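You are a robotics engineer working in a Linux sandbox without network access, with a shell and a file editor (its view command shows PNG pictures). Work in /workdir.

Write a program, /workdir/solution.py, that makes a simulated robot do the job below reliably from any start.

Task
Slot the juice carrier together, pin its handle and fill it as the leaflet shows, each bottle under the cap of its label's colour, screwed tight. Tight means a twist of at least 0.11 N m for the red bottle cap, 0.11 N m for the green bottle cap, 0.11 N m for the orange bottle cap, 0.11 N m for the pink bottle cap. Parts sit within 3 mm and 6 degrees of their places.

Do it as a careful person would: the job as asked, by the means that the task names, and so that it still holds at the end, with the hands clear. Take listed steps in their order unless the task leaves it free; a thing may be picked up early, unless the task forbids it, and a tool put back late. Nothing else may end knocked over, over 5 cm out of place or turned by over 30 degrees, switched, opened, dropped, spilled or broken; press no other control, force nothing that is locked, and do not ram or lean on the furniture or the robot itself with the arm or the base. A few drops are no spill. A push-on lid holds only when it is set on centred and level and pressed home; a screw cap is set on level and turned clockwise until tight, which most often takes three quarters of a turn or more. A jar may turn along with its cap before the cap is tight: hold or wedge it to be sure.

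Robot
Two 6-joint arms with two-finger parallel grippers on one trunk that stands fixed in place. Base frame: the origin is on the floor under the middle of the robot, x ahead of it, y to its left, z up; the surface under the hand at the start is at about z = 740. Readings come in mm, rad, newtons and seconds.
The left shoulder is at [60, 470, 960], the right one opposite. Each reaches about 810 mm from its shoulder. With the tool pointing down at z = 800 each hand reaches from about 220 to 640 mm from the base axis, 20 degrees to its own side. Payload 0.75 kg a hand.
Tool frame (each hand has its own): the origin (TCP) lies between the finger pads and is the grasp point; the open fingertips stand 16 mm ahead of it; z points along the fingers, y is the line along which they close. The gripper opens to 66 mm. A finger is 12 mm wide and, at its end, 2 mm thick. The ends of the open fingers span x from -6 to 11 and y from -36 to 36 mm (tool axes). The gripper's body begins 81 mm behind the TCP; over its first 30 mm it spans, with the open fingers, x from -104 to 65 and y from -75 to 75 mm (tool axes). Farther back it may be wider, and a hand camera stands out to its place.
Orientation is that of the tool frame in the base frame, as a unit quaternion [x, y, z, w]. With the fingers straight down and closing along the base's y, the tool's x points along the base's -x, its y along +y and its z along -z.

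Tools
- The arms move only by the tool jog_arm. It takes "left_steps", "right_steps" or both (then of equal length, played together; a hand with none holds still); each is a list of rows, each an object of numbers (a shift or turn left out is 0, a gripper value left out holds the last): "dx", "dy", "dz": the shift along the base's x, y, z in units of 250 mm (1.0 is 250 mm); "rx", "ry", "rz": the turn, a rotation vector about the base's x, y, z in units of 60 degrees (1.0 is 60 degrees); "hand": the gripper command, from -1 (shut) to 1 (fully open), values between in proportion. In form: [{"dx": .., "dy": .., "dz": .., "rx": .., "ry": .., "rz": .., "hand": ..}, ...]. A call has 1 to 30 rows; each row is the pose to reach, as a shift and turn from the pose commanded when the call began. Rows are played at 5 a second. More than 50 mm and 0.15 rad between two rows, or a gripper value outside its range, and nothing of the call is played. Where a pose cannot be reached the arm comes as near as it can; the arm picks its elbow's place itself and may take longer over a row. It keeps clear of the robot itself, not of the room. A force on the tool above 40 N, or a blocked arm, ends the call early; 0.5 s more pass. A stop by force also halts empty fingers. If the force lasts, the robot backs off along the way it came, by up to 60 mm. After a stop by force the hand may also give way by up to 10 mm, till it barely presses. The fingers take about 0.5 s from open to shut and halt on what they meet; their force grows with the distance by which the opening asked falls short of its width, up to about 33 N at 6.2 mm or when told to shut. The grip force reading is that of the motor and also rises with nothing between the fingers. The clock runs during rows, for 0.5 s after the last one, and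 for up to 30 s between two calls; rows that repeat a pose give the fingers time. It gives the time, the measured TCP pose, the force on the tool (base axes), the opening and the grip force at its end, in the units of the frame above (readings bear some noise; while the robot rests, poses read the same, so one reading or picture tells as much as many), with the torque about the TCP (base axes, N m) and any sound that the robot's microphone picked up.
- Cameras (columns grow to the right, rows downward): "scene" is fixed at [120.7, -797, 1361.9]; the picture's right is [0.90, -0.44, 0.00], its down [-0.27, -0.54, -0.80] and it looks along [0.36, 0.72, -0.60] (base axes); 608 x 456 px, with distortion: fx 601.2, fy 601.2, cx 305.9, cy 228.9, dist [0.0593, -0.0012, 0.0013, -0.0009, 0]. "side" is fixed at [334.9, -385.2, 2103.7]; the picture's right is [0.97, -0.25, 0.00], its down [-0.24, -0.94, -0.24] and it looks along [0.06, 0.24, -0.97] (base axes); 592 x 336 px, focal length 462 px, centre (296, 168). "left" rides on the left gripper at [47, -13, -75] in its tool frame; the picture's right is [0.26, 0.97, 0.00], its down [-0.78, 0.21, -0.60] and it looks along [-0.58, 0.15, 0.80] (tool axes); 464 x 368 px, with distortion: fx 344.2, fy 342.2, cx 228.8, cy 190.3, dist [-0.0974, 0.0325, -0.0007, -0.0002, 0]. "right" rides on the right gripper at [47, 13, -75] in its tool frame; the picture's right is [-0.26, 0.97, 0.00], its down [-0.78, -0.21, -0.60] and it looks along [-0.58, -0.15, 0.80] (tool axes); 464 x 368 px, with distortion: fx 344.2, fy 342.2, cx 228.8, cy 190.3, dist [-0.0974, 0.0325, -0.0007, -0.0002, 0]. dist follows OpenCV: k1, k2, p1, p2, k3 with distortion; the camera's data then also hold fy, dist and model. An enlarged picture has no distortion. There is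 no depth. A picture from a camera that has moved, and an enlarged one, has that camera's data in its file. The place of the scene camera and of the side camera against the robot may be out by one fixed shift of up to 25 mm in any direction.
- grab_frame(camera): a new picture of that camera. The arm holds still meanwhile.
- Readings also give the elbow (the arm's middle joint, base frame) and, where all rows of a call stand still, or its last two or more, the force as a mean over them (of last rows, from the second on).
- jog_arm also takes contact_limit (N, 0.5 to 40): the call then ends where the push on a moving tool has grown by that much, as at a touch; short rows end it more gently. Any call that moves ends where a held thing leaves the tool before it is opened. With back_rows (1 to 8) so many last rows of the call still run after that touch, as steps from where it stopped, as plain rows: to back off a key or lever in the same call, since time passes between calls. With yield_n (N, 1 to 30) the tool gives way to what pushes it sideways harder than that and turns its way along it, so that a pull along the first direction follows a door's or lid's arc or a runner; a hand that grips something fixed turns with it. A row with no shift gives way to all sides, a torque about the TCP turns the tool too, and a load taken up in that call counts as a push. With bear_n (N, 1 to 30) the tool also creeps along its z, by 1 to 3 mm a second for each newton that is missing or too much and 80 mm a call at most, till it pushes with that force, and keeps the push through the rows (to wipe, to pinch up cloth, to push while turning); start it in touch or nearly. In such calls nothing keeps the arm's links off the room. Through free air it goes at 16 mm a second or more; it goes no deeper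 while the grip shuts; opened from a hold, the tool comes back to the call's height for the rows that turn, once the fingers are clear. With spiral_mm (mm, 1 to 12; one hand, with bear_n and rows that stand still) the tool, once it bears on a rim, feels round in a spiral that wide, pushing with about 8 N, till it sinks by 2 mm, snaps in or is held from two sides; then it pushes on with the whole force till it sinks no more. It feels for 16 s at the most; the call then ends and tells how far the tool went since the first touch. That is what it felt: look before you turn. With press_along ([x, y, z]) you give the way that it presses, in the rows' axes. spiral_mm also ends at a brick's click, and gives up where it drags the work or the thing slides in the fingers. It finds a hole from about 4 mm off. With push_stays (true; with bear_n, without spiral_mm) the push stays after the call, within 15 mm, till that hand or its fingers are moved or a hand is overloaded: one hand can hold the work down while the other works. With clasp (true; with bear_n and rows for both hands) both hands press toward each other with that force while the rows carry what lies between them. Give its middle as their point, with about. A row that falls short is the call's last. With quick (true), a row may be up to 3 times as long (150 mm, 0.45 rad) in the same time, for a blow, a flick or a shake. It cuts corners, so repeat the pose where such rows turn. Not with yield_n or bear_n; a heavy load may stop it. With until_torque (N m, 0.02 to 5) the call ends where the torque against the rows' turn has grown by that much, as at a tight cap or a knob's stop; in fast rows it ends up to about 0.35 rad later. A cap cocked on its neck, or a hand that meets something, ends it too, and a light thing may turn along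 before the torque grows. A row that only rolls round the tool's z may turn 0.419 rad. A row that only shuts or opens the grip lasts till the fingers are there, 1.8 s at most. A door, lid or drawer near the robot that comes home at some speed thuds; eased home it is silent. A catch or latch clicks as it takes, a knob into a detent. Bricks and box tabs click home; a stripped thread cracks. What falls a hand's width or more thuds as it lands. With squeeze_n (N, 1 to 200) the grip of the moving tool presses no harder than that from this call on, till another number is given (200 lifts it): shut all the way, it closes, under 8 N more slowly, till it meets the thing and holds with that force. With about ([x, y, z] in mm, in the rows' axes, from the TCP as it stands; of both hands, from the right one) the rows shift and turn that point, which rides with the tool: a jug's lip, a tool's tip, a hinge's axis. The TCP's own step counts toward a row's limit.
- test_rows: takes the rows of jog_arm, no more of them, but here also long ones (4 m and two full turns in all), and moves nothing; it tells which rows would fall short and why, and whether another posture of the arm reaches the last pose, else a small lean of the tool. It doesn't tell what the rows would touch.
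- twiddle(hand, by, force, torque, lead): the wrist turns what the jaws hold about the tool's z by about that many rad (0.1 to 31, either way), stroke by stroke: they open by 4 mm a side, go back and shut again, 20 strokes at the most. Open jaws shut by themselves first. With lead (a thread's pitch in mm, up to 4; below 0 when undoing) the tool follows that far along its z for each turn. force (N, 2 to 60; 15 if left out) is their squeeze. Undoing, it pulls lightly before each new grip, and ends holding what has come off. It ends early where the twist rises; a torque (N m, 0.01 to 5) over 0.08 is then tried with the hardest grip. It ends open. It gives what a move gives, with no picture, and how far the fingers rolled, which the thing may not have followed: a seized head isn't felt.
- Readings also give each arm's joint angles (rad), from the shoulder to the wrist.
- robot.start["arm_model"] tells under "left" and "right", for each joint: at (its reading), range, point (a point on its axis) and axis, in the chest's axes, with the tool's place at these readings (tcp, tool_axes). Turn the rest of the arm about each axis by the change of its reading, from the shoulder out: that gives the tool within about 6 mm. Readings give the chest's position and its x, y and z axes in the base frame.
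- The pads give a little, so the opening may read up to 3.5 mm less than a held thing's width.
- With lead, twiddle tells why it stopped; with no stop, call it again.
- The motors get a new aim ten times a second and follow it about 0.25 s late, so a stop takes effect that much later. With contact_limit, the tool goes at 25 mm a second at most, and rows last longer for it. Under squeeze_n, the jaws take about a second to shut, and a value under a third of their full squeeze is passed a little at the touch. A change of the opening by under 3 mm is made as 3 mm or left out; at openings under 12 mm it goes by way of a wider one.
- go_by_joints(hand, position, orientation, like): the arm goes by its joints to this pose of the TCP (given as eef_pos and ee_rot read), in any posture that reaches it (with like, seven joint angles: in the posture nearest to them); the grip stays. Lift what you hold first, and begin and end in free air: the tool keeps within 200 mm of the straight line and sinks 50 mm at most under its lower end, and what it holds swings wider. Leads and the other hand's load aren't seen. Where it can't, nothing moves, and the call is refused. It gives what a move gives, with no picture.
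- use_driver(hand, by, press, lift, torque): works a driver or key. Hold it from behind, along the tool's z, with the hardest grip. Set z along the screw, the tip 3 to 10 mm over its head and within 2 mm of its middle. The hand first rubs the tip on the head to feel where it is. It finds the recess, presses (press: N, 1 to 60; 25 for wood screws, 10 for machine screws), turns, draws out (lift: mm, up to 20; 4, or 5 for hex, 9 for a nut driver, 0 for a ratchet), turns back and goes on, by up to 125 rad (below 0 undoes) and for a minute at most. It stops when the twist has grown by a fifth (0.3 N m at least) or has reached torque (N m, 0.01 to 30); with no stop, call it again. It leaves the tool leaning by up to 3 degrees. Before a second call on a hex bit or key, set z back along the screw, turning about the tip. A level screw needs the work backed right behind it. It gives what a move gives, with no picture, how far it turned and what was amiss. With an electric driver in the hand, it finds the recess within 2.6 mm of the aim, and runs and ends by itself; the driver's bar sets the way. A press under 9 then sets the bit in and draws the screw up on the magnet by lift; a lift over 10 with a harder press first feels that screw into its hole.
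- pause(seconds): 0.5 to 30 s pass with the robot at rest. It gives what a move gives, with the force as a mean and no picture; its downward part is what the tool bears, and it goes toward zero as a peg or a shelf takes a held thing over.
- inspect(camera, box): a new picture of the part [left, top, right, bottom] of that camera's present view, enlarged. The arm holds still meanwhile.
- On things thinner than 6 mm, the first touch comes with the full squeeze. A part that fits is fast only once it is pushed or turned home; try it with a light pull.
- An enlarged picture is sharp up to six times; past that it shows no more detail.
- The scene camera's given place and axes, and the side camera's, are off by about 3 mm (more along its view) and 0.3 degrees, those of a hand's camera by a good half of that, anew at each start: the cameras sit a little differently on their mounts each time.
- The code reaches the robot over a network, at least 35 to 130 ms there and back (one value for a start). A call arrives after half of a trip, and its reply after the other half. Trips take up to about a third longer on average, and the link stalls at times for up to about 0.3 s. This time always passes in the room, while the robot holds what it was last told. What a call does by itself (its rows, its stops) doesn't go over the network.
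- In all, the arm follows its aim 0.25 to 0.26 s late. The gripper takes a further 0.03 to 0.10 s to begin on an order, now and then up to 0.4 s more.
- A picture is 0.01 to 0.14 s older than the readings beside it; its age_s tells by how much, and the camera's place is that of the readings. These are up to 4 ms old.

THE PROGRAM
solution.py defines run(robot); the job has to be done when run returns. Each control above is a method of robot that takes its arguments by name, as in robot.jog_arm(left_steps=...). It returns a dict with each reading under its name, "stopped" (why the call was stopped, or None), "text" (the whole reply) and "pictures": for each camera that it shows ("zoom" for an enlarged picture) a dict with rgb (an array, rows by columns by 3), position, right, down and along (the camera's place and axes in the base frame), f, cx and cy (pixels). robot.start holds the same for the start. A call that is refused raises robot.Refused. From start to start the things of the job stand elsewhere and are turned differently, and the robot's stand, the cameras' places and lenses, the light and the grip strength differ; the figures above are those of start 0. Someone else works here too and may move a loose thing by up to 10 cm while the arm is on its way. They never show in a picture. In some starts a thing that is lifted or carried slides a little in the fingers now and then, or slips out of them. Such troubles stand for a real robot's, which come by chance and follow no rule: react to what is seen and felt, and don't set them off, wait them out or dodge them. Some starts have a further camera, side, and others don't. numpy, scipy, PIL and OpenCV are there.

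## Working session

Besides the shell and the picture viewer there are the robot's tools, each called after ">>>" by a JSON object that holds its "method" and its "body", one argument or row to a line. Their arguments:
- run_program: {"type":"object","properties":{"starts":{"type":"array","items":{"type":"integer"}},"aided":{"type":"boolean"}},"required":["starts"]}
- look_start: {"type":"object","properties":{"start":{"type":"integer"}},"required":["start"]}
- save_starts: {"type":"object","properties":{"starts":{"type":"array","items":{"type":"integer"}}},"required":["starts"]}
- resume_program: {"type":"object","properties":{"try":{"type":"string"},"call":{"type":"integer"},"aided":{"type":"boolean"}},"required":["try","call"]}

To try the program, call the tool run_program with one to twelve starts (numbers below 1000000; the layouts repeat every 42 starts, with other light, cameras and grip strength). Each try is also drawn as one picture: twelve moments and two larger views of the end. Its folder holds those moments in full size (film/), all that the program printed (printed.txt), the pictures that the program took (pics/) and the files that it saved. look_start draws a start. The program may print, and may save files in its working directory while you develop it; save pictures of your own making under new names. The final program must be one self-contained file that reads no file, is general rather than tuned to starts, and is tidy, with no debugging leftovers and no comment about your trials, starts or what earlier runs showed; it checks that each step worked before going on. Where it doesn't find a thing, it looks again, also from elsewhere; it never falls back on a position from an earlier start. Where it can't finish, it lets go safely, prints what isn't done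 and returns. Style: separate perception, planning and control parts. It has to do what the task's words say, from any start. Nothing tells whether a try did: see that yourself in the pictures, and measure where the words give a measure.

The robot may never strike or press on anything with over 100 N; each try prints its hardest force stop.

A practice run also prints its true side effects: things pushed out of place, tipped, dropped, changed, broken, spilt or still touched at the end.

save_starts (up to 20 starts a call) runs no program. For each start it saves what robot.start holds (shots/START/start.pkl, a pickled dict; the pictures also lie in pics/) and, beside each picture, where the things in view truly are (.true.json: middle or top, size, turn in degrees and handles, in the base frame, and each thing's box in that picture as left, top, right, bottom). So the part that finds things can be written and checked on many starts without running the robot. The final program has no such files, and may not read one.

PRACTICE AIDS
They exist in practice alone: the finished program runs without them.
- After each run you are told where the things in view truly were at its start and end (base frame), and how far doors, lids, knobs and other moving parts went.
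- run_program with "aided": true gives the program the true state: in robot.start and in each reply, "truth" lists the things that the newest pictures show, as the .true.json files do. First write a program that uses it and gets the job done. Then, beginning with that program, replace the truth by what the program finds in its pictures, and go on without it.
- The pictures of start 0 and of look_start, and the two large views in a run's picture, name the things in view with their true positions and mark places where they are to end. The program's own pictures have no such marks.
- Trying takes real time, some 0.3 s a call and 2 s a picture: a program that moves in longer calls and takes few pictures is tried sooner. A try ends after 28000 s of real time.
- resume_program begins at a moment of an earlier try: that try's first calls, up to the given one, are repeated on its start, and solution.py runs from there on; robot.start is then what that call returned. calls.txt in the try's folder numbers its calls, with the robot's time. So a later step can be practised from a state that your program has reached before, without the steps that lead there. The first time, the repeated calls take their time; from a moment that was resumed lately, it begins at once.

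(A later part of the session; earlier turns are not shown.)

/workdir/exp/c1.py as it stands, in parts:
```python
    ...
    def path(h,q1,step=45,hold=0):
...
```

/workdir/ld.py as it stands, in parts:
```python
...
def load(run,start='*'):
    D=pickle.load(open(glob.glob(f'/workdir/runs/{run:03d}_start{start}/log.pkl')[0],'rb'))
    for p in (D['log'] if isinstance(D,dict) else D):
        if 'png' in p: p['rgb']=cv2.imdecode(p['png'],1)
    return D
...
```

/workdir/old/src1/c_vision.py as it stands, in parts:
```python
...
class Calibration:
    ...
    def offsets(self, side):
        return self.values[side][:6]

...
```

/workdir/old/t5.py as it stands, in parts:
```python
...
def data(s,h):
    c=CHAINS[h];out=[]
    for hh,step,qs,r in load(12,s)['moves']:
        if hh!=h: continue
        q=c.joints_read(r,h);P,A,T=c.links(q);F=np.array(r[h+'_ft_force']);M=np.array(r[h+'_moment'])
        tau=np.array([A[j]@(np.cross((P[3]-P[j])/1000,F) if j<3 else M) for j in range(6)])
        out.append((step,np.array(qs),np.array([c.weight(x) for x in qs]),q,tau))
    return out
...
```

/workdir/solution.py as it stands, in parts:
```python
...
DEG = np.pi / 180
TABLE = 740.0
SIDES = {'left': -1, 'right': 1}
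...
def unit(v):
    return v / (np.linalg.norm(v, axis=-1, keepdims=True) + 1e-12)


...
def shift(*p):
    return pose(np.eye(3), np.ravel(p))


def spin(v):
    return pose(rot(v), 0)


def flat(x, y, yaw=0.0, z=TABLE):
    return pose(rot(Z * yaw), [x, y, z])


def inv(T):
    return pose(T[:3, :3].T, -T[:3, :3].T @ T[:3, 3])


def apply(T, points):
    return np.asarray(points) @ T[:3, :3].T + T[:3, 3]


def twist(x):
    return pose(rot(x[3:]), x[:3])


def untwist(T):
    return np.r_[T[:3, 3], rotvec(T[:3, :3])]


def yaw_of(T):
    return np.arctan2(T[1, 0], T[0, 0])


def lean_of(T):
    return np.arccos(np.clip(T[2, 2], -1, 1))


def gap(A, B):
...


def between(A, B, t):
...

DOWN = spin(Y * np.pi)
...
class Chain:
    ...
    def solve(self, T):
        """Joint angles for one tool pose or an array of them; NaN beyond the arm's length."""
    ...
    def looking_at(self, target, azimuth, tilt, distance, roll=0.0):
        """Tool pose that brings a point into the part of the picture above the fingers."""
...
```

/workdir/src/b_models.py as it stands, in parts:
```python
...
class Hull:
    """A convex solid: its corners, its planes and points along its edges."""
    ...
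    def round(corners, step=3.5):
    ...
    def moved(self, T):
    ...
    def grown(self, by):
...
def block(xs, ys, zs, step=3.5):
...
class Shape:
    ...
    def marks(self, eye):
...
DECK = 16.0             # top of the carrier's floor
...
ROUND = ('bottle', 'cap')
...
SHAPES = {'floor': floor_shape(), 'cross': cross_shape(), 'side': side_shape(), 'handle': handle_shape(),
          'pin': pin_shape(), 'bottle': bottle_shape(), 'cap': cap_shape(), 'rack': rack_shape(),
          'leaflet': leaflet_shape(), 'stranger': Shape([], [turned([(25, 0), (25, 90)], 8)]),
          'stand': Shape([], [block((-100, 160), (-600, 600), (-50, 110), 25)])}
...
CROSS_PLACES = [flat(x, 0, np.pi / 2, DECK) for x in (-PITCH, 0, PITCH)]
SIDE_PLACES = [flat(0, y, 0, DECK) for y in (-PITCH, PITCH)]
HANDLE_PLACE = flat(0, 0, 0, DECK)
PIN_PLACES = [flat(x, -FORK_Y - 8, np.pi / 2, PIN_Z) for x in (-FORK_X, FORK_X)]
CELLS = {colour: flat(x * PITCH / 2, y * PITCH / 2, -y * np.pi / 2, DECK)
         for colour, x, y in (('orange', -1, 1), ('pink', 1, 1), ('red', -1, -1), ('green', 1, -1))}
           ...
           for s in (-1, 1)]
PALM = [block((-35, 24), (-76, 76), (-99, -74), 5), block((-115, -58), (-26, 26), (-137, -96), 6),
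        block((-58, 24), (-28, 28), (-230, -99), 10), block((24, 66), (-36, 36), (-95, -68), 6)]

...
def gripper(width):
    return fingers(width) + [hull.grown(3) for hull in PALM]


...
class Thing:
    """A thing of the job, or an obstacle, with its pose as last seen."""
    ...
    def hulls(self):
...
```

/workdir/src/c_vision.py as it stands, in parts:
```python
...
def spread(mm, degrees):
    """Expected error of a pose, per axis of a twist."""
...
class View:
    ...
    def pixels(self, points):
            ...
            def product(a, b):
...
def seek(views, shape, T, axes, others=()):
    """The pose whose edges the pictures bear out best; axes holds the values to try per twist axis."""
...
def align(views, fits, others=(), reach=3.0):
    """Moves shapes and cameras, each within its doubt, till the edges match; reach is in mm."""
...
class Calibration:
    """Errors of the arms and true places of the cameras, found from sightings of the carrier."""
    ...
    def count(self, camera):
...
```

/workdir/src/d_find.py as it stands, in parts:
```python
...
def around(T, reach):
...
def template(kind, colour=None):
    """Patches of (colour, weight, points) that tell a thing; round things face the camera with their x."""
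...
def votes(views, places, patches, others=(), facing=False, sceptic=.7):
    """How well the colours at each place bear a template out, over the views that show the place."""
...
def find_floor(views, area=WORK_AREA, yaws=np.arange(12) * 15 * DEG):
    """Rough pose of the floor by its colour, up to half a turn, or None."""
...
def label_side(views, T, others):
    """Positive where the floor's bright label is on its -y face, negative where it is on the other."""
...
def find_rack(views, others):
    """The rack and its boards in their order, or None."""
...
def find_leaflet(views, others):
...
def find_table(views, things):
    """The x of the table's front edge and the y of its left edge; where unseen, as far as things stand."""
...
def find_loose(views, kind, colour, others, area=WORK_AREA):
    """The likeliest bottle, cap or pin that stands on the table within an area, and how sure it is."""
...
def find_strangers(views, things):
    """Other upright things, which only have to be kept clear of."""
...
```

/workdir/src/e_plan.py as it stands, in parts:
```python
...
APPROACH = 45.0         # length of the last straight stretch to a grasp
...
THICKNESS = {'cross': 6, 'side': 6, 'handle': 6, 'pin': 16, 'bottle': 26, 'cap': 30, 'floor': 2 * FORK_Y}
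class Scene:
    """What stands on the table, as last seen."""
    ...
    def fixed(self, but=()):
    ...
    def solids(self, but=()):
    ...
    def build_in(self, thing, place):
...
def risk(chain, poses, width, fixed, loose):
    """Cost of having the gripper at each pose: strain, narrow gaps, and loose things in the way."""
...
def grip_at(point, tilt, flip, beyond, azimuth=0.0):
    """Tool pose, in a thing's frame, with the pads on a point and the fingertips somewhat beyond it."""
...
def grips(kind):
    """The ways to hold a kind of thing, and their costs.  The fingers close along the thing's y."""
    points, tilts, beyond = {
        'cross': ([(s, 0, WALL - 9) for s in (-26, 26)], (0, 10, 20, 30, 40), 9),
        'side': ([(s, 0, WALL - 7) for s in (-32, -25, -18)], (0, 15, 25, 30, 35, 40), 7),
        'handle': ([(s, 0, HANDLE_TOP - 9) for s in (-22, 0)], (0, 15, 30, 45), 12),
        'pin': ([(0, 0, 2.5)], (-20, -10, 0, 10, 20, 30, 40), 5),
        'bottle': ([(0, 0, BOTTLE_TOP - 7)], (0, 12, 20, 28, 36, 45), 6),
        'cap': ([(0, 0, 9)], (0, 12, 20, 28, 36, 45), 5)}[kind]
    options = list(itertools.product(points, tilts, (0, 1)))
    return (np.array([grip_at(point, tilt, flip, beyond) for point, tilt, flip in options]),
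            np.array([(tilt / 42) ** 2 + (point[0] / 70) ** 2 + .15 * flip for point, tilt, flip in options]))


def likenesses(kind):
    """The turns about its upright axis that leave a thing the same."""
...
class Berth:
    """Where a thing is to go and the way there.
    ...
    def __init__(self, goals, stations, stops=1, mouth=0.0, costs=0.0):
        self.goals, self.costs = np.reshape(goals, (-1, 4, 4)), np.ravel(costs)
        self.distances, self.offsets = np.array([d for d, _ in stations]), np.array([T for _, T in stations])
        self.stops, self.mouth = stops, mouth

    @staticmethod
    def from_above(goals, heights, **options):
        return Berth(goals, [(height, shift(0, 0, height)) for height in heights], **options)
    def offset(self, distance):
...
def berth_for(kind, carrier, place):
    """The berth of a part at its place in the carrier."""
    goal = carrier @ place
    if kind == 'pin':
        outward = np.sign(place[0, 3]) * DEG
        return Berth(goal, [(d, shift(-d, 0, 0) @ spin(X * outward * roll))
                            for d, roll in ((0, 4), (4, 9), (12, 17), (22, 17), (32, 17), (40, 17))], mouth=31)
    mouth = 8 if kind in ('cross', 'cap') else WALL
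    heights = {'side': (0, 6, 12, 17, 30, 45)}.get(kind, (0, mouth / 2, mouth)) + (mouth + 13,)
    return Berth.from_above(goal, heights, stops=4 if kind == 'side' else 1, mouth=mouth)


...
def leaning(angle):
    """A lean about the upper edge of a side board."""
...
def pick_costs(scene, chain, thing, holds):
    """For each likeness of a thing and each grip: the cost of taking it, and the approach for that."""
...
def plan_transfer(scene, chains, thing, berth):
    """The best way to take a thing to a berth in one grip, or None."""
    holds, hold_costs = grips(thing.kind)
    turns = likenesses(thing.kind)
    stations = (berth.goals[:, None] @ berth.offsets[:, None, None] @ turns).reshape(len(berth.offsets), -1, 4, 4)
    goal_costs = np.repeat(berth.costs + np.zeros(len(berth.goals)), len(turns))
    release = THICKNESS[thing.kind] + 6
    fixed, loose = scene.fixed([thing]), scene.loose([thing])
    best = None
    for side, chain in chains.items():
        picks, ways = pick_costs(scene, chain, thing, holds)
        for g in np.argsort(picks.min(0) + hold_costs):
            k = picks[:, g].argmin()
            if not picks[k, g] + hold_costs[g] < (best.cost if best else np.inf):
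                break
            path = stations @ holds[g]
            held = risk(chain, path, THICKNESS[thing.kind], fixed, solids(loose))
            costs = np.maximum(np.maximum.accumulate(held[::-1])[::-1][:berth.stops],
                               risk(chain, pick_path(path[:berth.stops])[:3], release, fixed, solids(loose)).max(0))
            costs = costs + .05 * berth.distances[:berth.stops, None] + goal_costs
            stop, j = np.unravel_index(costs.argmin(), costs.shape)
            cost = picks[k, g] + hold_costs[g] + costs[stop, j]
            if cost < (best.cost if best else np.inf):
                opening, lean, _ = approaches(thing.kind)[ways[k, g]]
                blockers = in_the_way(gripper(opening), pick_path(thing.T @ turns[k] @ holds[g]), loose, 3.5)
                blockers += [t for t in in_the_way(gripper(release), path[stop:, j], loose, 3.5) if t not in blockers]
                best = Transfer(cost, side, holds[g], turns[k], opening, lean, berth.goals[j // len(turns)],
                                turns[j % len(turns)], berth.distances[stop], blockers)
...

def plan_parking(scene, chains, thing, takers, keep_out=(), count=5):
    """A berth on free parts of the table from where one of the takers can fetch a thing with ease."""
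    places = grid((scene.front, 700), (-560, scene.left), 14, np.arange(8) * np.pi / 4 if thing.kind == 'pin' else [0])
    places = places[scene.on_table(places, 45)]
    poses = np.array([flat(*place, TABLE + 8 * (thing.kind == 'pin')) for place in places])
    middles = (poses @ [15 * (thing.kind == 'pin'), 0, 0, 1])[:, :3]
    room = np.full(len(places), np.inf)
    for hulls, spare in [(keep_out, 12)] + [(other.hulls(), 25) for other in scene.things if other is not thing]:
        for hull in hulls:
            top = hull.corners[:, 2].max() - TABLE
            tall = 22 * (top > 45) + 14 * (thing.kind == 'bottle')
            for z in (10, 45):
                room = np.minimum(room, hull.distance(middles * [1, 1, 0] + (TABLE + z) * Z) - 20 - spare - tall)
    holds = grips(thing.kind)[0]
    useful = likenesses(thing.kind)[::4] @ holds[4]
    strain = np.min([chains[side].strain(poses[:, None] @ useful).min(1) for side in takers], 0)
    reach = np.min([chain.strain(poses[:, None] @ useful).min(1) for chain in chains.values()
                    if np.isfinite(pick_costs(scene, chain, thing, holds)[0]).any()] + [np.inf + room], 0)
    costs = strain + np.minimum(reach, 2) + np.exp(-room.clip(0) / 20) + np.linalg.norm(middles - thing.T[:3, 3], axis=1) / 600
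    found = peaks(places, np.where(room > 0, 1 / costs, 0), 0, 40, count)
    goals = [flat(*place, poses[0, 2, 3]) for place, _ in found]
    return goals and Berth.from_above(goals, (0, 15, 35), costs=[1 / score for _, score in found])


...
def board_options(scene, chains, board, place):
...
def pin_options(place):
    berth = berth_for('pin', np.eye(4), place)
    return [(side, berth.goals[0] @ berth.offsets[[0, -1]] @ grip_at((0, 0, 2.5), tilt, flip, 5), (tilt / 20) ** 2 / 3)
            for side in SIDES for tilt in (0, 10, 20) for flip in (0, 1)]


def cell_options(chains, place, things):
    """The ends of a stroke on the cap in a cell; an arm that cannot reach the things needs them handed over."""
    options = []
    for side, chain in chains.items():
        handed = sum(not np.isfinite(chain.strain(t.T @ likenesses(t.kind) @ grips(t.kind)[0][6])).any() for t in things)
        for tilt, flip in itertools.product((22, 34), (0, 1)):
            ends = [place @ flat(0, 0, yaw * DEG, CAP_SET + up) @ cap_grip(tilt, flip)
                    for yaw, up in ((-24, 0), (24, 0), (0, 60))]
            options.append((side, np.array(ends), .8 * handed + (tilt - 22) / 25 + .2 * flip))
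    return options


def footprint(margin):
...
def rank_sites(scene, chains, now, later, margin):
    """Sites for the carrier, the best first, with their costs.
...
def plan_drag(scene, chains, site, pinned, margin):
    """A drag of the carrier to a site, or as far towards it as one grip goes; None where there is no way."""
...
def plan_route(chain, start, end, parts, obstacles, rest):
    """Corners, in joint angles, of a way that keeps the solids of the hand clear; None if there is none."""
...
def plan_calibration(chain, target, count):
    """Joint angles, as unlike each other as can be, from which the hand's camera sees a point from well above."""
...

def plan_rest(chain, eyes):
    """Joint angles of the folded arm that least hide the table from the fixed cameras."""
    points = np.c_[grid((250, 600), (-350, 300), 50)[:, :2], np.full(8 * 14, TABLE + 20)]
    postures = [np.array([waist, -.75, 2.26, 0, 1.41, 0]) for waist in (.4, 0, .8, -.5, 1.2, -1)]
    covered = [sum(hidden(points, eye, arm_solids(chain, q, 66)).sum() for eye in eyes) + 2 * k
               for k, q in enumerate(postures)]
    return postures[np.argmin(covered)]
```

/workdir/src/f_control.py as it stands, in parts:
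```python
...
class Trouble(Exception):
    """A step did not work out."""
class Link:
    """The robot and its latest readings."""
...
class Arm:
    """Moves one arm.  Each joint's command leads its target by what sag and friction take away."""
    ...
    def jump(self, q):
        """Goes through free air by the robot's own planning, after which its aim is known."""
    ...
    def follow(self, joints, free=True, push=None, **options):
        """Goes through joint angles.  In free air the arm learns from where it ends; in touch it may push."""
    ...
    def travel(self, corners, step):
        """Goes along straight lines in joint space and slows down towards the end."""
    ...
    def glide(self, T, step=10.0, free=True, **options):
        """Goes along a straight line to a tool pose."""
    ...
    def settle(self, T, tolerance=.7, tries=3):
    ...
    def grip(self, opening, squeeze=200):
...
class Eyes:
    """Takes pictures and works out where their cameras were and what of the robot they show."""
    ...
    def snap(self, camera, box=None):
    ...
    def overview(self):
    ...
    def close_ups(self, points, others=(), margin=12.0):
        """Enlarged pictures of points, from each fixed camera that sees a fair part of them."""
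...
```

View /workdir/v/a.png

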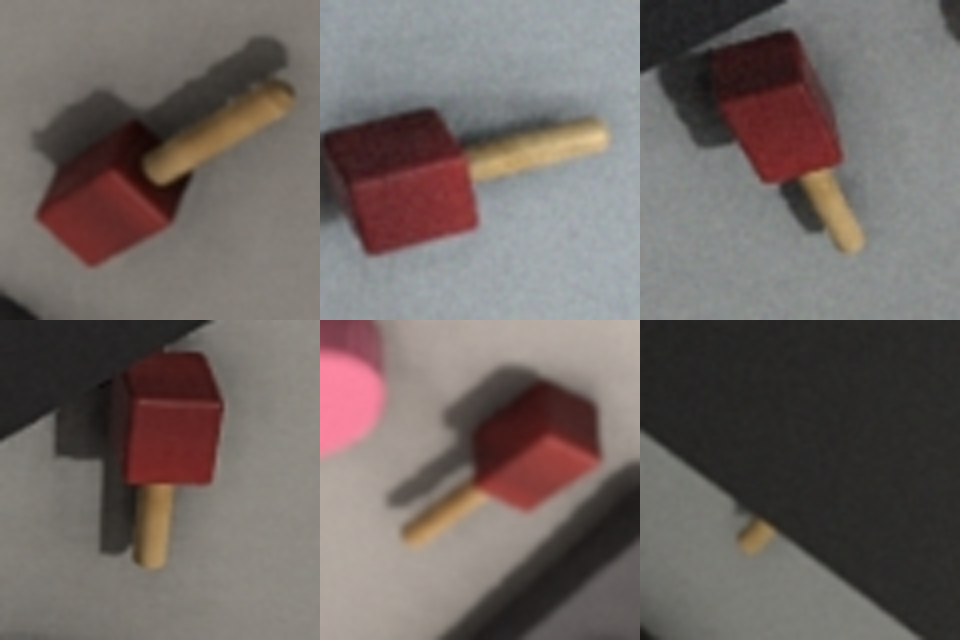

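```bash
cd /workdir; python - <<'EOF'
s=open('src/b_models.py').read()
s=s.replace("""PALM = [block((-35, 24), (-76, 76), (-99, -74), 5), block((-115, -58), (-26, 26), (-137, -96), 6),
""","""PALM = [Hull.round([*itertools.product((-17, 23), (-76, 76), (-99, -74)), *itertools.product([-36], (-22, 22), (-99, -86))], 5),
        block((-115, -58), (-26, 26), (-137, -96), 6),
""")
s=s.replace("[hull.grown(3) for hull in PALM]","[hull.grown(2) for hull in PALM]")
open('src/b_models.py','w').write(s)
s=open('src/e_plan.py').read()
s=s.replace("""'pin': ([(0, 0, 2.5)], (-20, -10, 0, 10, 20, 30, 40), 5),""","""'pin': ([(0, 0, 2)], (-30, -15, 0, 15, 30, 45), 5),""")
old=s[s.index("        return Berth(goal, [(d, shift(-d"):s.index("    mouth = 8 if")]
s=s.replace(old,"""        berth = Berth(goal, [(d, shift(-d, 0, 0) @ spin(X * outward * 19)) for d in (0, 8, 16, 31, 40)], mouth=31)
        berth.grips, berth.finish = (np.array([grip_at((-3, 0, 3), 10, 0, 5)]), np.zeros(1)), spin(X * outward * 2)
        return berth
""")
s=s.replace("        self.stops, self.mouth = stops, mouth\n","""        self.stops, self.mouth = stops, mouth
        self.grips = None           # the only grips that will do, where it matters
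        self.finish = None          # a last turn of the thing once it is home
""")
s=s.replace("    holds, hold_costs = grips(thing.kind)\n    turns","    holds, hold_costs = berth.grips or grips(thing.kind)\n    turns")
s=s.replace("""            costs = costs + .05 * berth""","""            if berth.finish is not None:
                costs = costs + chain.strain(berth.goals @ berth.finish @ holds[g])
            costs = costs + .05 * berth""")
old=s[s.index("    return [(side, berth.goals[0] @ berth.offsets[[0, -1]] @ grip_at"):s.index("def cell_options")]
s=s.replace(old,"""    tools = berth.goals[0] @ np.array([berth.finish, berth.offsets[0], berth.offsets[-1]]) @ berth.grips[0][0]
    return [(side, tools, 0.0) for side in SIDES]


""")
old=s[s.index("    holds = grips(thing.kind)[0]\n    useful"):s.index("    costs = strain + np.minimum(reach")]
s=s.replace(old,"""    holds = grips(thing.kind)[0]
    useful = likenesses(thing.kind)[::4] @ (holds[4] if grip is None else grip)
    strain = np.min([chains[side].strain(poses[:, None] @ useful).min(1) for side in takers], 0)
    reach = np.min([chain.strain(poses[:, None] @ likenesses(thing.kind)[::4] @ holds[4]).min(1) for chain in chains.values()
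                    if np.isfinite(pick_costs(scene, chain, thing, holds)[0]).any()] + [np.inf + room], 0)
""")
s=s.replace("def plan_parking(scene, chains, thing, takers, keep_out=(), count=5):","def plan_parking(scene, chains, thing, takers, keep_out=(), grip=None, count=6):")
s=s.replace("def plan_rest(","""def takers_of(scene, chains, thing, berth):
    \"\"\"The arms that reach a berth.\"\"\"
    holds = (berth.grips or grips(thing.kind))[0]
    tools = (berth.goals[0] @ berth.offsets[[0, -1], None] @ likenesses(thing.kind))[:, :, None] @ holds
    costs = {side: risk(chain, tools, THICKNESS[thing.kind], scene.fixed([thing]), []).max(0).min()
             for side, chain in chains.items()}
    return [side for side in chains if costs[side] < min(costs.values()) + 1]


def plan_rest(""")
open('src/e_plan.py','w').write(s)
EOF
cat > src/g_skills.py <<'EOF'
from f_control import *
# ======================================================================== skills

IN_HAND_DOUBT = {'cross': spread([2, .4, 2], [1.2, 2.5, .7]), 'side': spread([2, .4, 2], [1.2, 2.5, .7]),
                 'handle': spread([2, .4, 2], [1, 2, .7]), 'pin': spread([1.5, .4, 1.5], [1, 4, 1]),
                 'bottle': spread([1.5, .4, 2], [1.2, 3, 0]), 'cap': spread([1.5, .4, 1.5], [2, 3, 0])}


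def levelled(thing, T):
    """The pose of a thing that stands upright on what it stood on before."""
    return flat(*T[:2, 3], yaw_of(T), thing.T[2, 3])


class Worker:
    """Both arms and the cameras at work on a scene."""

    def __init__(self, robot):
        self.link, self.calibration = Link(robot), Calibration()
        self.arms = {side: Arm(self.link, side, self.calibration) for side in SIDES}
        self.eyes = Eyes(self.link, self.arms, self.calibration)
        self.scene = None
        self.busy = None            # the arm that is over the table

    @property
    def chains(self):
        return self.calibration.chains

    def obstacles(self, arm):
        if self.scene:
            return self.scene.solids([arm.held])
        leaflet = SHAPES['leaflet'].hulls[0].corners * [1, 3, 1]
        return [block((150, 900), (-700, 700), (TABLE, TABLE + 145), 50), Hull.round(apply(flat(575, 0), leaflet), 50)]

    # -------------------------------------------------------------------- travel

    def go(self, arm, q):
        """Takes an arm to joint angles by a clear way, once the other one is at rest."""
        if self.busy not in (None, arm):
            self.retire()
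        parts = gripper(arm.width) + ([h.moved(arm.in_hand) for h in arm.held.shape.hulls] if arm.held else [])
        corners = np.isfinite(q).all() and plan_route(arm.chain, arm.q, q, parts, self.obstacles(arm), arm.rest)
        if corners is None or corners is False:
            raise Trouble('there is no clear way for the hand')
        self.busy = arm
        stopped = corners and arm.travel(corners, 28 if arm.held else 42)
        if stopped:
            raise Trouble(f'the {arm.side} arm was stopped on its way: {stopped}')

    def retire(self):
        """Folds the arm that is over the table back to its rest."""
        if self.busy:
            arm = self.busy
            self.go(arm, arm.rest)
            self.busy = None
            if not arm.in_step:
                arm.jump(arm.rest)

    def draw_back(self, arm, distance=APPROACH):
        """Pulls the empty hand back along its fingers, as far as the arm's reach allows."""
        start = arm.chain.tool(arm.target)
        for back, up in ((distance, 0), (distance * .7, 0), (distance * .3, distance * .5), (0, distance * .6)):
            T = shift(Z * up) @ start @ shift(0, 0, -back)
            if np.isfinite(arm.chain.solve(T)).all():
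                arm.glide(between(start, T, .3), 4, free=False)
                arm.glide(T, 12, free=False)
                return

    # -------------------------------------------------------------------- looking closely

    def views_of(self, arm, points, but=()):
        return [self.eyes.snap(arm.side)] + self.eyes.close_ups(points, self.scene.solids(but))

    def sight(self, arm, thing):
        """Looks at a thing from where the hand is; gives its pose as this arm sees it, or None."""
        others = self.scene.solids([thing])
        views = self.views_of(arm, apply(thing.T, np.vstack([h.points for h in thing.shape.hulls])[::5]), [thing])
        T = seek(views, thing.shape, thing.T, [steps(4.5, 1.5), steps(4.5, 1.5), 0, 0, 0, 0], others)
        leans = .3 if thing.loose or thing is self.scene.carrier else 1.2
        fit = Fit(thing.shape, T, spread([3, 3, 1.2], [leans, .3, 0 if thing.kind in ROUND else 2]))
        align(views, [fit], others, 3)
        colour = 1
        if thing.loose:
            place = np.array([np.r_[fit.T[:2, 3], 0]])
            colour = votes(views, place, template(thing.kind, thing.colour), others, True, .01)[0]
        dump(self, f'sight {thing}', views, [fit], [thing.T], colour=colour)  #dbg
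        return fit.T if fit.match > .5 and colour > .3 else None

    def sight_load(self, arm, host, goal):
        """Looks at the held thing and the host that it is to go into; gives the host's pose as this arm sees it."""
        thing = arm.held
        T = arm.T @ arm.in_hand
        points = np.vstack([apply(P, np.vstack([h.points for h in thing.shape.hulls])[::5]) for P in (T, goal)])
        views = self.views_of(arm, points, [thing, host])
        fits = [Fit(thing.shape, T, IN_HAND_DOUBT[thing.kind])]
        if host:
            fits.append(Fit(host.shape, host.T, spread([2.5, 2.5, 1.2], [.3, .3, 0 if host.kind in ROUND else 1.2])))
        before = [fit.T for fit in fits]  #dbg
        align(views, fits, self.scene.solids([thing, host]), 4)
        dump(self, f'load {thing}', views, fits, before)  #dbg
        if fits[0].match < .4:
            raise Trouble(f'the {thing} is not where it was in the hand')
        arm.in_hand = inv(arm.T) @ fits[0].T
        if host and fits[1].match < .4:
            raise Trouble(f'the {host} is not where it was')
        return fits[-1].T

    # -------------------------------------------------------------------- taking and putting

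    def close_in(self, arm, T, width):
        """Brings the fingers down their own axis to a pose and shuts them on something that wide."""
        for back in (28, 16, 8, 3, 0):
            there = T @ shift(0, 0, -back)
            arm.glide(there, 6 if back > 10 else 3)
            if (there[:3, 3] - arm.T[:3, 3]) @ T[:3, 2] > 5:
                arm.glide(T @ shift(0, 0, -APPROACH), free=False)
                raise Trouble('the fingers met something on their way in')
        arm.settle(T, .9, 2)
        note('close_in miss', untwist(inv(T) @ arm.T))  #dbg

    def take(self, thing, plan):
        """Picks a thing up; False if it is no longer where it was."""
        arm = self.arms[plan.side]

        def tool(lean):
            return thing.T @ plan.likeness @ leaning(lean) @ plan.grip

        arm.grip(plan.opening)
        self.go(arm, arm.chain.solve(tool(plan.lean) @ shift(0, 0, -APPROACH)))
        seen = self.sight(arm, thing)
        if seen is None:
            return False
        thing.T = seen
        self.close_in(arm, tool(plan.lean), THICKNESS[thing.kind])
        if plan.lean:
            arm.glide(tool(plan.lean / 4), 5, opening=10)
        arm.grip(0)
        note('width', arm.width)  #dbg
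        if abs(arm.width - THICKNESS[thing.kind] + 1) > 3.5:
            arm.grip(plan.opening)
            self.draw_back(arm)
            raise Trouble(f'the fingers missed the {thing}')
        thing.T = thing.T @ plan.likeness
        planned = inv(plan.grip)
        off = untwist(inv(planned) @ inv(arm.T) @ thing.T)
        arm.held, arm.in_hand = thing, planned @ twist(off * [1, 0, 1, 0, 1, 0])
        start = arm.chain.tool(arm.target)
        arm.glide(shift(Z * 12) @ start, 3, free=False)
        arm.glide(shift(Z * 25) @ start, 7)
        return True

    def advance(self, arm, way, mouth, stop):
        """Moves the held thing along its way till it is there or held up; gives the distance that is left."""
        outward = unit(way(1)[:3, 3] - way(0)[:3, 3])

        def left():
            return (arm.T[:3, 3] - way(0)[:3, 3]) @ outward

        distance = left()
        while distance > stop and left() - distance < 4:
            distance = max(distance - (3 if distance > mouth - 6 else 5), stop)
            arm.glide(way(distance), 2, free=distance > mouth + 1)
            note('   adv', distance, left(), untwist(inv(way(left())) @ arm.T), arm.link.readings[arm.side + '_ft_force'])  #dbg
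        return left()

    def press(self, arm, direction, force):
        """Pushes with a force that grows and eases off again; gives how far the tool went."""
        start = arm.T[:3, 3]
        for share in (.35, .7, 1):
            arm.follow([arm.target] * 2, False, direction * force * share)
            note('   press', force * share, (arm.T[:3, 3] - start) @ direction, arm.T[:3, 3] - start, arm.link.readings[arm.side + '_ft_force'])  #dbg
        arm.follow([arm.target] * 2, False)
        return (arm.T[:3, 3] - start) @ direction

    def put(self, plan, berth, host):
        """Sets the held thing into its berth, which rides with a host or else is on the table."""
        arm = self.arms[plan.side]
        thing = arm.held
        place = inv(host.T) @ plan.goal if host else None
        goal = plan.goal

        def way(distance):
            return goal @ berth.offset(distance) @ plan.turn @ inv(arm.in_hand)

        self.go(arm, arm.chain.solve(way(berth.distances[-1])))
        for attempt in range(4):
            for distance in (berth.distances[-1], berth.mouth + 6)[min(attempt, 1):2 if host else 1]:
                arm.glide(way(distance), 5)
                seen = self.sight_load(arm, host, goal)
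                goal = seen @ place if host else goal
                if host:
                    host.T = levelled(host, seen)
            arm.glide(way(berth.mouth + 5), 4)
            left = self.advance(arm, way, berth.mouth, plan.short)
            if left < plan.short + 4.5:
                break
            arm.glide(way(berth.mouth + 8), 4, free=False)
        else:
            raise Trouble(f'the {thing} does not go in')
        outward = unit(way(1)[:3, 3] - way(0)[:3, 3])
        if not plan.short:
            self.press(arm, -outward, 3 if thing.kind in ROUND or not host else 15)
        if berth.finish is not None:
            arm.glide(goal @ berth.finish @ plan.turn @ inv(arm.in_hand), 6, free=False)
        arm.grip(THICKNESS[thing.kind] + 6)
        thing.T, arm.held = goal @ plan.turn, None
        self.draw_back(arm)

    def seating(self, arm, thing, place):
        """Looks how a thing sits in the carrier; gives its twist from its place, or None if it is not there."""
        carrier = self.scene.carrier
        views = self.views_of(arm, apply(thing.T, np.vstack([h.points for h in thing.shape.hulls])[::5]), [thing])
        others = self.scene.solids([thing, carrier])
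        base = Fit(carrier.shape, carrier.T, spread([2.5, 2.5, 1.2], [.3, .3, 1.2]))
        align(views, [base], others + thing.hulls(), 4)
        ways = {'pin': [steps(9, 1.5) - 7.5, 0, 0, 0, 0, 0], 'bottle': [steps(4, 2), steps(4, 2), 0, 0, 0, 0]}
        axes = ways.get(thing.kind, [0, 0, steps(10, 2) + 8, 0, steps(.09, .03), 0])
        T = seek(views, thing.shape, base.T @ inv(carrier.T) @ thing.T, axes, others + [h.moved(base.T) for h in carrier.shape.hulls])
        fit = Fit(thing.shape, T, spread(2, [8, 2, 2] if thing.kind == 'pin' else [2, 2, 2 * (thing.kind != 'bottle')]))
        align(views, [fit, base], others, 2.5)
        dump(self, f'seat {thing}', views, [fit, base], [thing.T, carrier.T])  #dbg
        off = untwist(inv(inv(carrier.T) @ thing.T) @ inv(base.T) @ fit.T)
        if base.match > .4:
            self.scene.move_carrier(levelled(carrier, base.T))
        thing.T = carrier.T @ inv(base.T) @ fit.T
        return off if fit.match > .4 else None

    # -------------------------------------------------------------------- dragging

    def drag(self, plan, pinned):
        """Slides the carrier over the table."""
        arm, carrier = self.arms[plan.side], self.scene.carrier
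        opening = 20 if pinned else 38
        arm.grip(opening)
        self.go(arm, arm.chain.solve(carrier.T @ plan.grip @ shift(0, 0, -APPROACH)))
        seen = self.sight(arm, carrier)
        if seen is None:
            return False
        self.close_in(arm, seen @ plan.grip, 0)
        arm.grip(0)
        note('width', arm.width)  #dbg
        hold = inv(levelled(carrier, seen)) @ arm.T
        stopped = arm.follow(arm.chain.solve(np.concatenate([plan.sites[1:], plan.sites[-1:]]) @ hold), False)
        note('drag', stopped, untwist(inv(plan.sites[-1] @ hold) @ arm.T))  #dbg
        self.scene.move_carrier(levelled(carrier, arm.T @ inv(hold)))
        arm.grip(opening)
        self.draw_back(arm)
        seen = self.sight(arm, carrier)
        if seen is not None:
            self.scene.move_carrier(levelled(carrier, seen))
        return seen is not None
EOF
cat > src/h_job.py <<'EOF'
from g_skills import *
# ======================================================================== the job

SURVEY = {'left': [(470, 330, .1, .25, 430), (590, 120, .45, .35, 450), (420, 20, .75, .2, 430), (270, 150, .9, 0, 400)],
          'right': [(400, 430, 0, .2, 430), (610, 320, .2, .35, 450), (560, 100, .5, .3, 450), (390, 60, .8, .15, 430),
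                    (270, 220, .8, 0, 400)]}
LOOSE = [('bottle', colour) for colour in CELLS] + [('cap', colour) for colour in CELLS] + [('pin', None)] * 2


class Job(Worker):
    """The steps of the leaflet, each one checked."""

    def steps(self):
        """What is to be done, in order: (description, method, arguments)."""
        boards = zip(['cross'] * 3 + ['side'] * 2 + ['handle'], CROSS_PLACES + SIDE_PLACES + [HANDLE_PLACE])
        return ([('finding the things', self.survey), ('bringing the floor within reach', self.prepare_building)]
                + [(f'slotting in {kind} board {k + 1}', self.fit_board, kind, place) for k, (kind, place) in enumerate(boards)]
                + [(f'pin {k + 1}', self.fit_pin, place) for k, place in enumerate(PIN_PLACES)])

    # -------------------------------------------------------------------- getting to know the scene

    def sight_floor(self, view):
        """Adds what a view shows of the bare floor to the calibration; tells whether it showed."""
        shape, T = SHAPES['floor'], flat(*self.calibration.places[-1])
        for rough in (False, True)[self.calibration.count(view.camera) < 3:]:
            if rough:
                T = find_floor([view], around(T, 110), yaw_of(T) + steps(.25, .08))
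                if T is None:
                    return False
                T = seek([view], shape, T, [steps(24, 4), steps(24, 4), 0, 0, 0, steps(.16, .04)])
            T = seek([view], shape, T, [steps(7.5, 1.5), steps(7.5, 1.5), steps(4, 4), 0, 0, steps(.03, .015)])
            fit = Fit(shape, T, spread(10, 3))
            view.doubt = spread(0, 0)
            align([view], [fit], reach=4)
            if fit.match > .5:
                self.calibration.add(view, fit)
                misses = self.calibration.solve()
                note('calib', view.camera, rough, fit.match, misses[-1], self.calibration.places[-1])  #dbg
                return True
        dump(self, 'nofloor', [view], [fit], [T])  #dbg
        return False

    def tour(self, arm, postures):
        """Pictures from the hand's camera at each of the postures, the nearest one first."""
        postures = [q for q in postures if np.isfinite(q).all()]
        while postures:
            self.go(arm, postures.pop(np.argmin([np.abs(q - arm.q).max() for q in postures])))
            yield self.eyes.snap(arm.side)

    def survey_postures(self, arm):
        s = SIDES[arm.side]
        return [arm.chain.solve(arm.chain.looking_at(np.array([x, -s * y, TABLE + 10]), azimuth * s, tilt, distance))
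                for x, y, azimuth, tilt, distance in SURVEY[arm.side]]

    def survey(self):
        """Calibrates arms and cameras on the carrier's floor and finds all things."""
        eyes = [view.given[:3, 3] for view in self.eyes.wide.values()]
        for arm in self.arms.values():
            arm.rest = plan_rest(arm.chain, eyes)
            arm.jump(arm.rest)
        views = self.eyes.overview()
        for arm in self.arms.values():
            views += self.tour(arm, self.survey_postures(arm))
        floor = find_floor(views)
        if floor is None:
            raise Trouble('the floor of the carrier is not to be seen')
        self.calibration.places = [np.r_[floor[:2, 3], yaw_of(floor)]]
        closer = []
        for arm in reversed(self.arms.values()):
            for view in self.tour(arm, plan_calibration(arm.chain, np.r_[floor[:2, 3], TABLE + DECK], 8)):
                self.sight_floor(view)
                closer.append(view)
            if self.calibration.count(arm.side) < 4:
                raise Trouble(f'the {arm.side} hand could not be calibrated')
        self.retire()
        floor = flat(*self.calibration.places[-1])
        for view in self.eyes.close_ups(apply(floor, SHAPES['floor'].corners), margin=35):
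            self.sight_floor(view)
        self.eyes.wide = {camera: view for camera, view in self.eyes.wide.items() if self.calibration.count(camera)}
        views = [self.eyes.place(view) for view in views if self.calibration.count(view.camera)]
        self.scene = self.take_stock(views, [self.eyes.place(view) for view in closer])

    def take_stock(self, views, closer):
        things = [Thing('floor', flat(*self.calibration.places[-1]))]
        rack = find_rack(views + closer, solids(things))
        if not rack:
            raise Trouble('the rack of boards is not to be seen')
        things += rack
        things += filter(None, [find_leaflet(views, solids(things))])
        views = views + closer
        for kind, colour in LOOSE:
            thing, sure = find_loose(views, kind, colour, solids(things))
            note('found', thing, sure, thing and thing.T[:2, 3])  #dbg
            if sure < .3:
                raise Trouble(f'a {kind} is not to be seen')
            things.append(thing)
        label = label_side(views, things[0].T, solids(things))
        note('label', label)  #dbg
        if label < 0:
            things[0].T = things[0].T @ spin(Z * np.pi)
        front, left = find_table(views, things)
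        things += find_strangers(views, things) + [Thing('stand', flat(0, 0))]
        dump(self, 'stock', views[:2], [Fit(t.shape, t.T, spread(0, 0)) for t in things], [])  #dbg
        return Scene(things, front, left)

    def relocate(self, thing):
        """Looks for a thing that is not where it was."""
        raise Trouble(f'the {thing} has gone')

    # -------------------------------------------------------------------- moving things

    def park(self, thing, takers=tuple(SIDES), keep_out=(), grip=None, depth=0):
        """Sets a loose thing aside, where one of the takers can fetch it."""
        berth = plan_parking(self.scene, self.chains, thing, takers, keep_out, grip)
        if not berth:
            raise Trouble(f'there is no room to set the {thing} down')
        self.transfer(thing, lambda: berth, None, keep_out, depth + 1)

    def transfer(self, thing, berth_of, host, keep_out=(), depth=0):
        """Takes a thing to its berth, clearing the way or changing hands where that is needed; gives the arm."""
        for _ in range(6):
            berth = berth_of()
            plan = plan_transfer(self.scene, self.chains, thing, berth)
            note('plan', thing, plan and (plan.side, plan.cost, lean_of(plan.grip @ DOWN) / DEG, plan.opening, plan.short, plan.blockers))  #dbg
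            if plan is None:
                if not thing.loose or depth:
                    break
                self.park(thing, takers_of(self.scene, self.chains, thing, berth), grip=berth.grips and berth.grips[0][0])
            elif plan.blockers and depth < 2:
                self.park(plan.blockers[0], keep_out=list(keep_out) + [h.moved(plan.goal) for h in thing.shape.hulls], depth=depth)
            elif self.take(thing, plan):
                self.put(plan, berth, host)
                return self.arms[plan.side]
            else:
                self.relocate(thing)
        raise Trouble(f'no way was found to move the {thing}')

    def move_carrier(self, now, later, pinned):
        """Slides the carrier to where the coming steps are within reach, with room round it."""
        scene, margin = self.scene, 25 if pinned else 45
        ranking = rank_sites(scene, self.chains, now, later, margin)
        for site, cost in ranking[:12]:
            note('site', site[:2, 3], yaw_of(site) / DEG, cost, 'from', scene.carrier.T[:2, 3], yaw_of(scene.carrier.T) / DEG)  #dbg
            for _ in range(10):
                if gap(site, scene.carrier.T) < 7 and abs(yaw_of(inv(site) @ scene.carrier.T)) < 5 * DEG:
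                    return
                plan = plan_drag(scene, self.chains, site, pinned, margin)
                note('drag plan', plan and (plan.side, plan.cost, len(plan.sites), plan.blockers))  #dbg
                if plan is None:
                    break
                if plan.blockers:
                    swept = [hull.moved(T) for T in [*plan.sites[::3], site] for hull in footprint(12)]
                    self.park(plan.blockers[0], self.fetchers(plan.blockers[0]), swept)
                elif not self.drag(plan, pinned):
                    self.relocate(scene.carrier)
        raise Trouble('the carrier cannot be brought within reach')

    def fetchers(self, thing):
        return tuple(SIDES)

    # -------------------------------------------------------------------- the steps of the leaflet

    def cell_jobs(self):
        return [cell_options(self.chains, place, [t for t in self.scene.things if t.colour == colour])
                for colour, place in CELLS.items()]

    def prepare_building(self):
        scene = Scene([t for t in self.scene.things if not t.loose], self.scene.front, self.scene.left)
        boards, jobs = [t for t in scene.things if t.kind in ('cross', 'side', 'handle')], []
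        for board, place in zip(boards, CROSS_PLACES + SIDE_PLACES + [HANDLE_PLACE]):
            jobs.append(board_options(scene, self.chains, board, place))
            scene.things.remove(board)
        self.move_carrier(jobs + [pin_options(place) for place in PIN_PLACES], self.cell_jobs(), False)

    def fit_part(self, part, place):
        carrier = self.scene.carrier
        arm = self.transfer(part, lambda: berth_for(part.kind, carrier.T, place), carrier)
        off = self.seating(arm, part, place)
        note('SEATED', part, off)  #dbg
        self.scene.build_in(part, place)

    def fit_board(self, kind, place):
        self.fit_part(next(t for t in self.scene.things if t.kind == kind), place)

    def fit_pin(self, place):
        berth = berth_for('pin', self.scene.carrier.T, place)
        pins = [t for t in self.scene.things if t.kind == 'pin']
        plans = [plan_transfer(self.scene, self.chains, pin, berth) for pin in pins]
        self.fit_part(pins[np.argmin([plan.cost if plan else np.inf for plan in plans])], place)


def run(robot):
    job = Job(robot)
    for description, step, *arguments in job.steps():
        step(*arguments)
EOF
cat > src/z_dev.py <<'EOF'
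from h_job import *
import pickle,sys,types,time,io,base64,zlib,traceback
np.set_printoptions(precision=1,suppress=True,linewidth=250)
DEV={'n':0,'k':0,'t':0,'truth':{}}
def fmt(a):
    if isinstance(a,np.ndarray) and a.shape==(6,): return '[%.1f %.1f %.1f | %.1f %.1f %.1f]'%(*a[:3],*(a[3:]/DEG))
    if isinstance(a,(float,np.floating)): return '%.2f'%a
    if isinstance(a,tuple): return '('+' '.join(map(fmt,a))+')'
    return str(a)
def note(*a): print(*map(fmt,a),flush=True)
def dump(job,tag,views,fits,before,**kw):
    DEV['k']+=1;ims=[]
    note('#%d c%d'%(DEV['k'],DEV['n']),tag,'+'.join(v.camera for v in views),*[x for f,b in zip(fits,before) for x in ('m%.2f/%d'%(f.match,f.count),untwist(inv(b)@f.T),'sd',np.sqrt(np.diag(f.covariance))[:3])],*[x for k,v in kw.items() for x in (k,v)])
    for v in views:
        im=np.ascontiguousarray(v.rgb[:,:,::-1]);im=cv2.resize(im,None,fx=640/im.shape[1],fy=640/im.shape[1],interpolation=cv2.INTER_CUBIC);k=640/v.rgb.shape[1];im=(255*(im/255)**.75).astype(np.uint8)
        for i,f in enumerate(fits):
            m=v.marks(f.shape,f.T,[h.moved(g.T) for g in fits if g is not f for h in g.shape.hulls])
            for u in v.pixels(apply(f.T,m[:,:3])): cv2.circle(im,tuple(np.round((u+.5)*k-.5).astype(int).tolist()),1,[(0,255,0),(255,255,0),(255,0,255)][i%3],-1)
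        ims.append(np.pad(im,((0,max(0,510-len(im))),(0,0),(0,0)))[:510])
    cv2.imwrite('d%03d.jpg'%DEV['k'],np.hstack(ims),[1,88])
class Spy:
    def __init__(s,r): s.r=r;s.start=r.start;s.Refused=r.Refused
    def __getattr__(s,name):
        def call(**kw):
            DEV['n']+=1;r=getattr(s.r,name)(**kw);DEV['t']=r.get('time_s',DEV['t'])
            if name not in('grab_frame','inspect'):
                extra=[l for l in r['text'].split('\n') if l and not l.startswith(('left_','right_','chest','time_s','left joints','right joints','stops so'))]
                if extra or r['stopped']: print('   !c%d'%DEV['n'],name,r['stopped'],extra)
            for t in r.get('truth') or []: DEV['truth'][t['name']]=t
            return r
        return call
class Pk(pickle.Pickler):
    def persistent_id(s,o):
        if isinstance(o,type) and globals().get(o.__name__) is o: return ('g',o.__name__)
        if isinstance(o,Spy): return ('r',)
        for k,v in SHAPES.items():
            if o is v: return ('s',k)
    def reducer_override(s,o):
        if type(o).__name__ in('View',):
            d=dict(o.__dict__,_directions=None,_hsv=None,_colours={},image=None,blockers=[]);return object.__new__,(type(o),),d
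        return NotImplemented
class Un(pickle.Unpickler):
    def persistent_load(s,p): return globals()[p[1]] if p[0]=='g' else SHAPES[p[1]] if p[0]=='s' else DEV['spy']
def save(job,k):
    r=job.link.readings;job.link.readings={a:b for a,b in r.items() if a not in('pictures','arm_model')}
    f=io.BytesIO();Pk(f).dump((job,k,DEV['n'],DEV['k']));open('ck%02d.bin'%k,'wb').write(zlib.compress(f.getvalue()));job.link.readings=r
def restore(b,spy=None):
    DEV['spy']=spy;return Un(io.BytesIO(zlib.decompress(b))).load()
def run(robot):
    spy=Spy(robot);first=0
    if CHECKPOINT: job,first,DEV['n'],DEV['k']=restore(base64.b64decode(CHECKPOINT),spy)
    else: job=Job(spy)
    t0=time.time()
    for k,(description,step,*arguments) in enumerate(job.steps()):
        if k<first: continue
        if k>=LAST: break
        if k>first: save(job,k)
        print('== step',k,description,'call',DEV['n'],'t',DEV['t'],'real %.0f'%(time.time()-t0),flush=True)
        try: step(*arguments)
        except Exception: traceback.print_exc(file=sys.stdout);save(job,99);break
    else: k+=1
    save(job,k if k==LAST or k==len(job.steps()) else 98);print('== end call',DEV['n'],'t',DEV['t'],'real %.0f'%(time.time()-t0))
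EOF
cat > build.py <<'EOF'
"""build.py final | dev [last] [checkpoint file]"""
import sys,glob,base64,re
mode=sys.argv[1];out=''
for f in sorted(glob.glob('/workdir/src/*.py')):
    if 'z_dev' in f and mode=='final': continue
    L=open(f).read().split('\n')
    if L[0].startswith('from ') and L[0].endswith('import *'): L=['','']+L[1:]
    if mode=='final': L=[l for l in L if not l.endswith('#dbg')]
    out+='\n'.join(L).rstrip('\n')+'\n'
if mode!='final':
    out+='LAST=%s\nCHECKPOINT=%r\n'%(sys.argv[2] if len(sys.argv)>2 else 99,base64.b64encode(open(sys.argv[3],'rb').read()).decode() if len(sys.argv)>3 else '')
open('/workdir/solution.py','w').write(out);compile(out,'s','exec')
if len(sys.argv)>3:
    sys.path[:0]=['/workdir/src'];import z_dev;print('step, call:',z_dev.restore(open(sys.argv[3],'rb').read())[1:3])
EOF
python t5.py 0 11 2>&1 | cut -c1-220; python build.py dev 5; python -m pyflakes solution.py 2>/dev/null | head
```

```text
0 from [ 425.4 -112.7] -86 sites 71 [36, 28, 28, 40, 20, 20, 2, 2] 0.7s to [ 326.7 -100. ] -71 7.9 r1.4/t0n13[orange cap] 1.6s
    park orange cap r1.6/t0s-0o46-0 [ 455.7 -350. ]
    l1.2/t0s26o22-0.0 r2.4/t30s-26o16-0.0 r2.8/t40s-25o22-0.0 l2.7/t30s-32o22-12.0 l3.5/t25s-32o12-12.0 l1.1/t30s2o22-0.0 NONE NONE 2.9s
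    r1.4/t12s-0o42-0.0 r0.7/t12s-0o42-0.0 r0.5/t12s-0o42-0.0 r0.8/t12s-0o42-0.0 r1.6/t0s-0o46-0.0 r3.3/t22w35 r1.6/t0s-0o46-0.0 r3.0/t22w35 r1.5/t12s-1o46-0.0 r2.6/t28w50 r1.5/t12s-1o46-0.0 r2.8/t22w40 4.9s
11 from [370.3  48.8] -92 sites 577 [20, 20, 20, 20, 20, 20, 2, 2] 0.6s to [370.3  48.8] -92 6.5 l8.3/t0n1[] 1.5s
    l0.7/t0s-26o22-0.0 l0.7/t0s26o22-0.0 l0.8/t10s-26o22-0.0 l2.5/t30s-32o22-12.0 l3.3/t25s-32o12-12.0 l0.4/t15s1o22-0.0 l4.0/t10s-4o32-0 r2.3/t10s-4o32-0 2.2s
    then [298. -84.] -107 4.1 r1.9/t15n16[red bottle]
    r0.6/t12s-0o42-0.0 r0.5/t12s-0o42-0.0 r0.5/t12s-0o42-0.0 l1.2/t28s-1o42-0.0 r1.9/t20s-1o46-0.0 r2.6/t28w45 r2.2/t20s-1o46-0.0 r2.7/t22w40 r1.5/t12s-1o46-0.0 r2.4/t28w45 r1.5/t12s-1o46-0.0 r2.7/t22w35 5.2s
```

```bash
cd /workdir; python build.py dev 99
```

```text
(no output)
```

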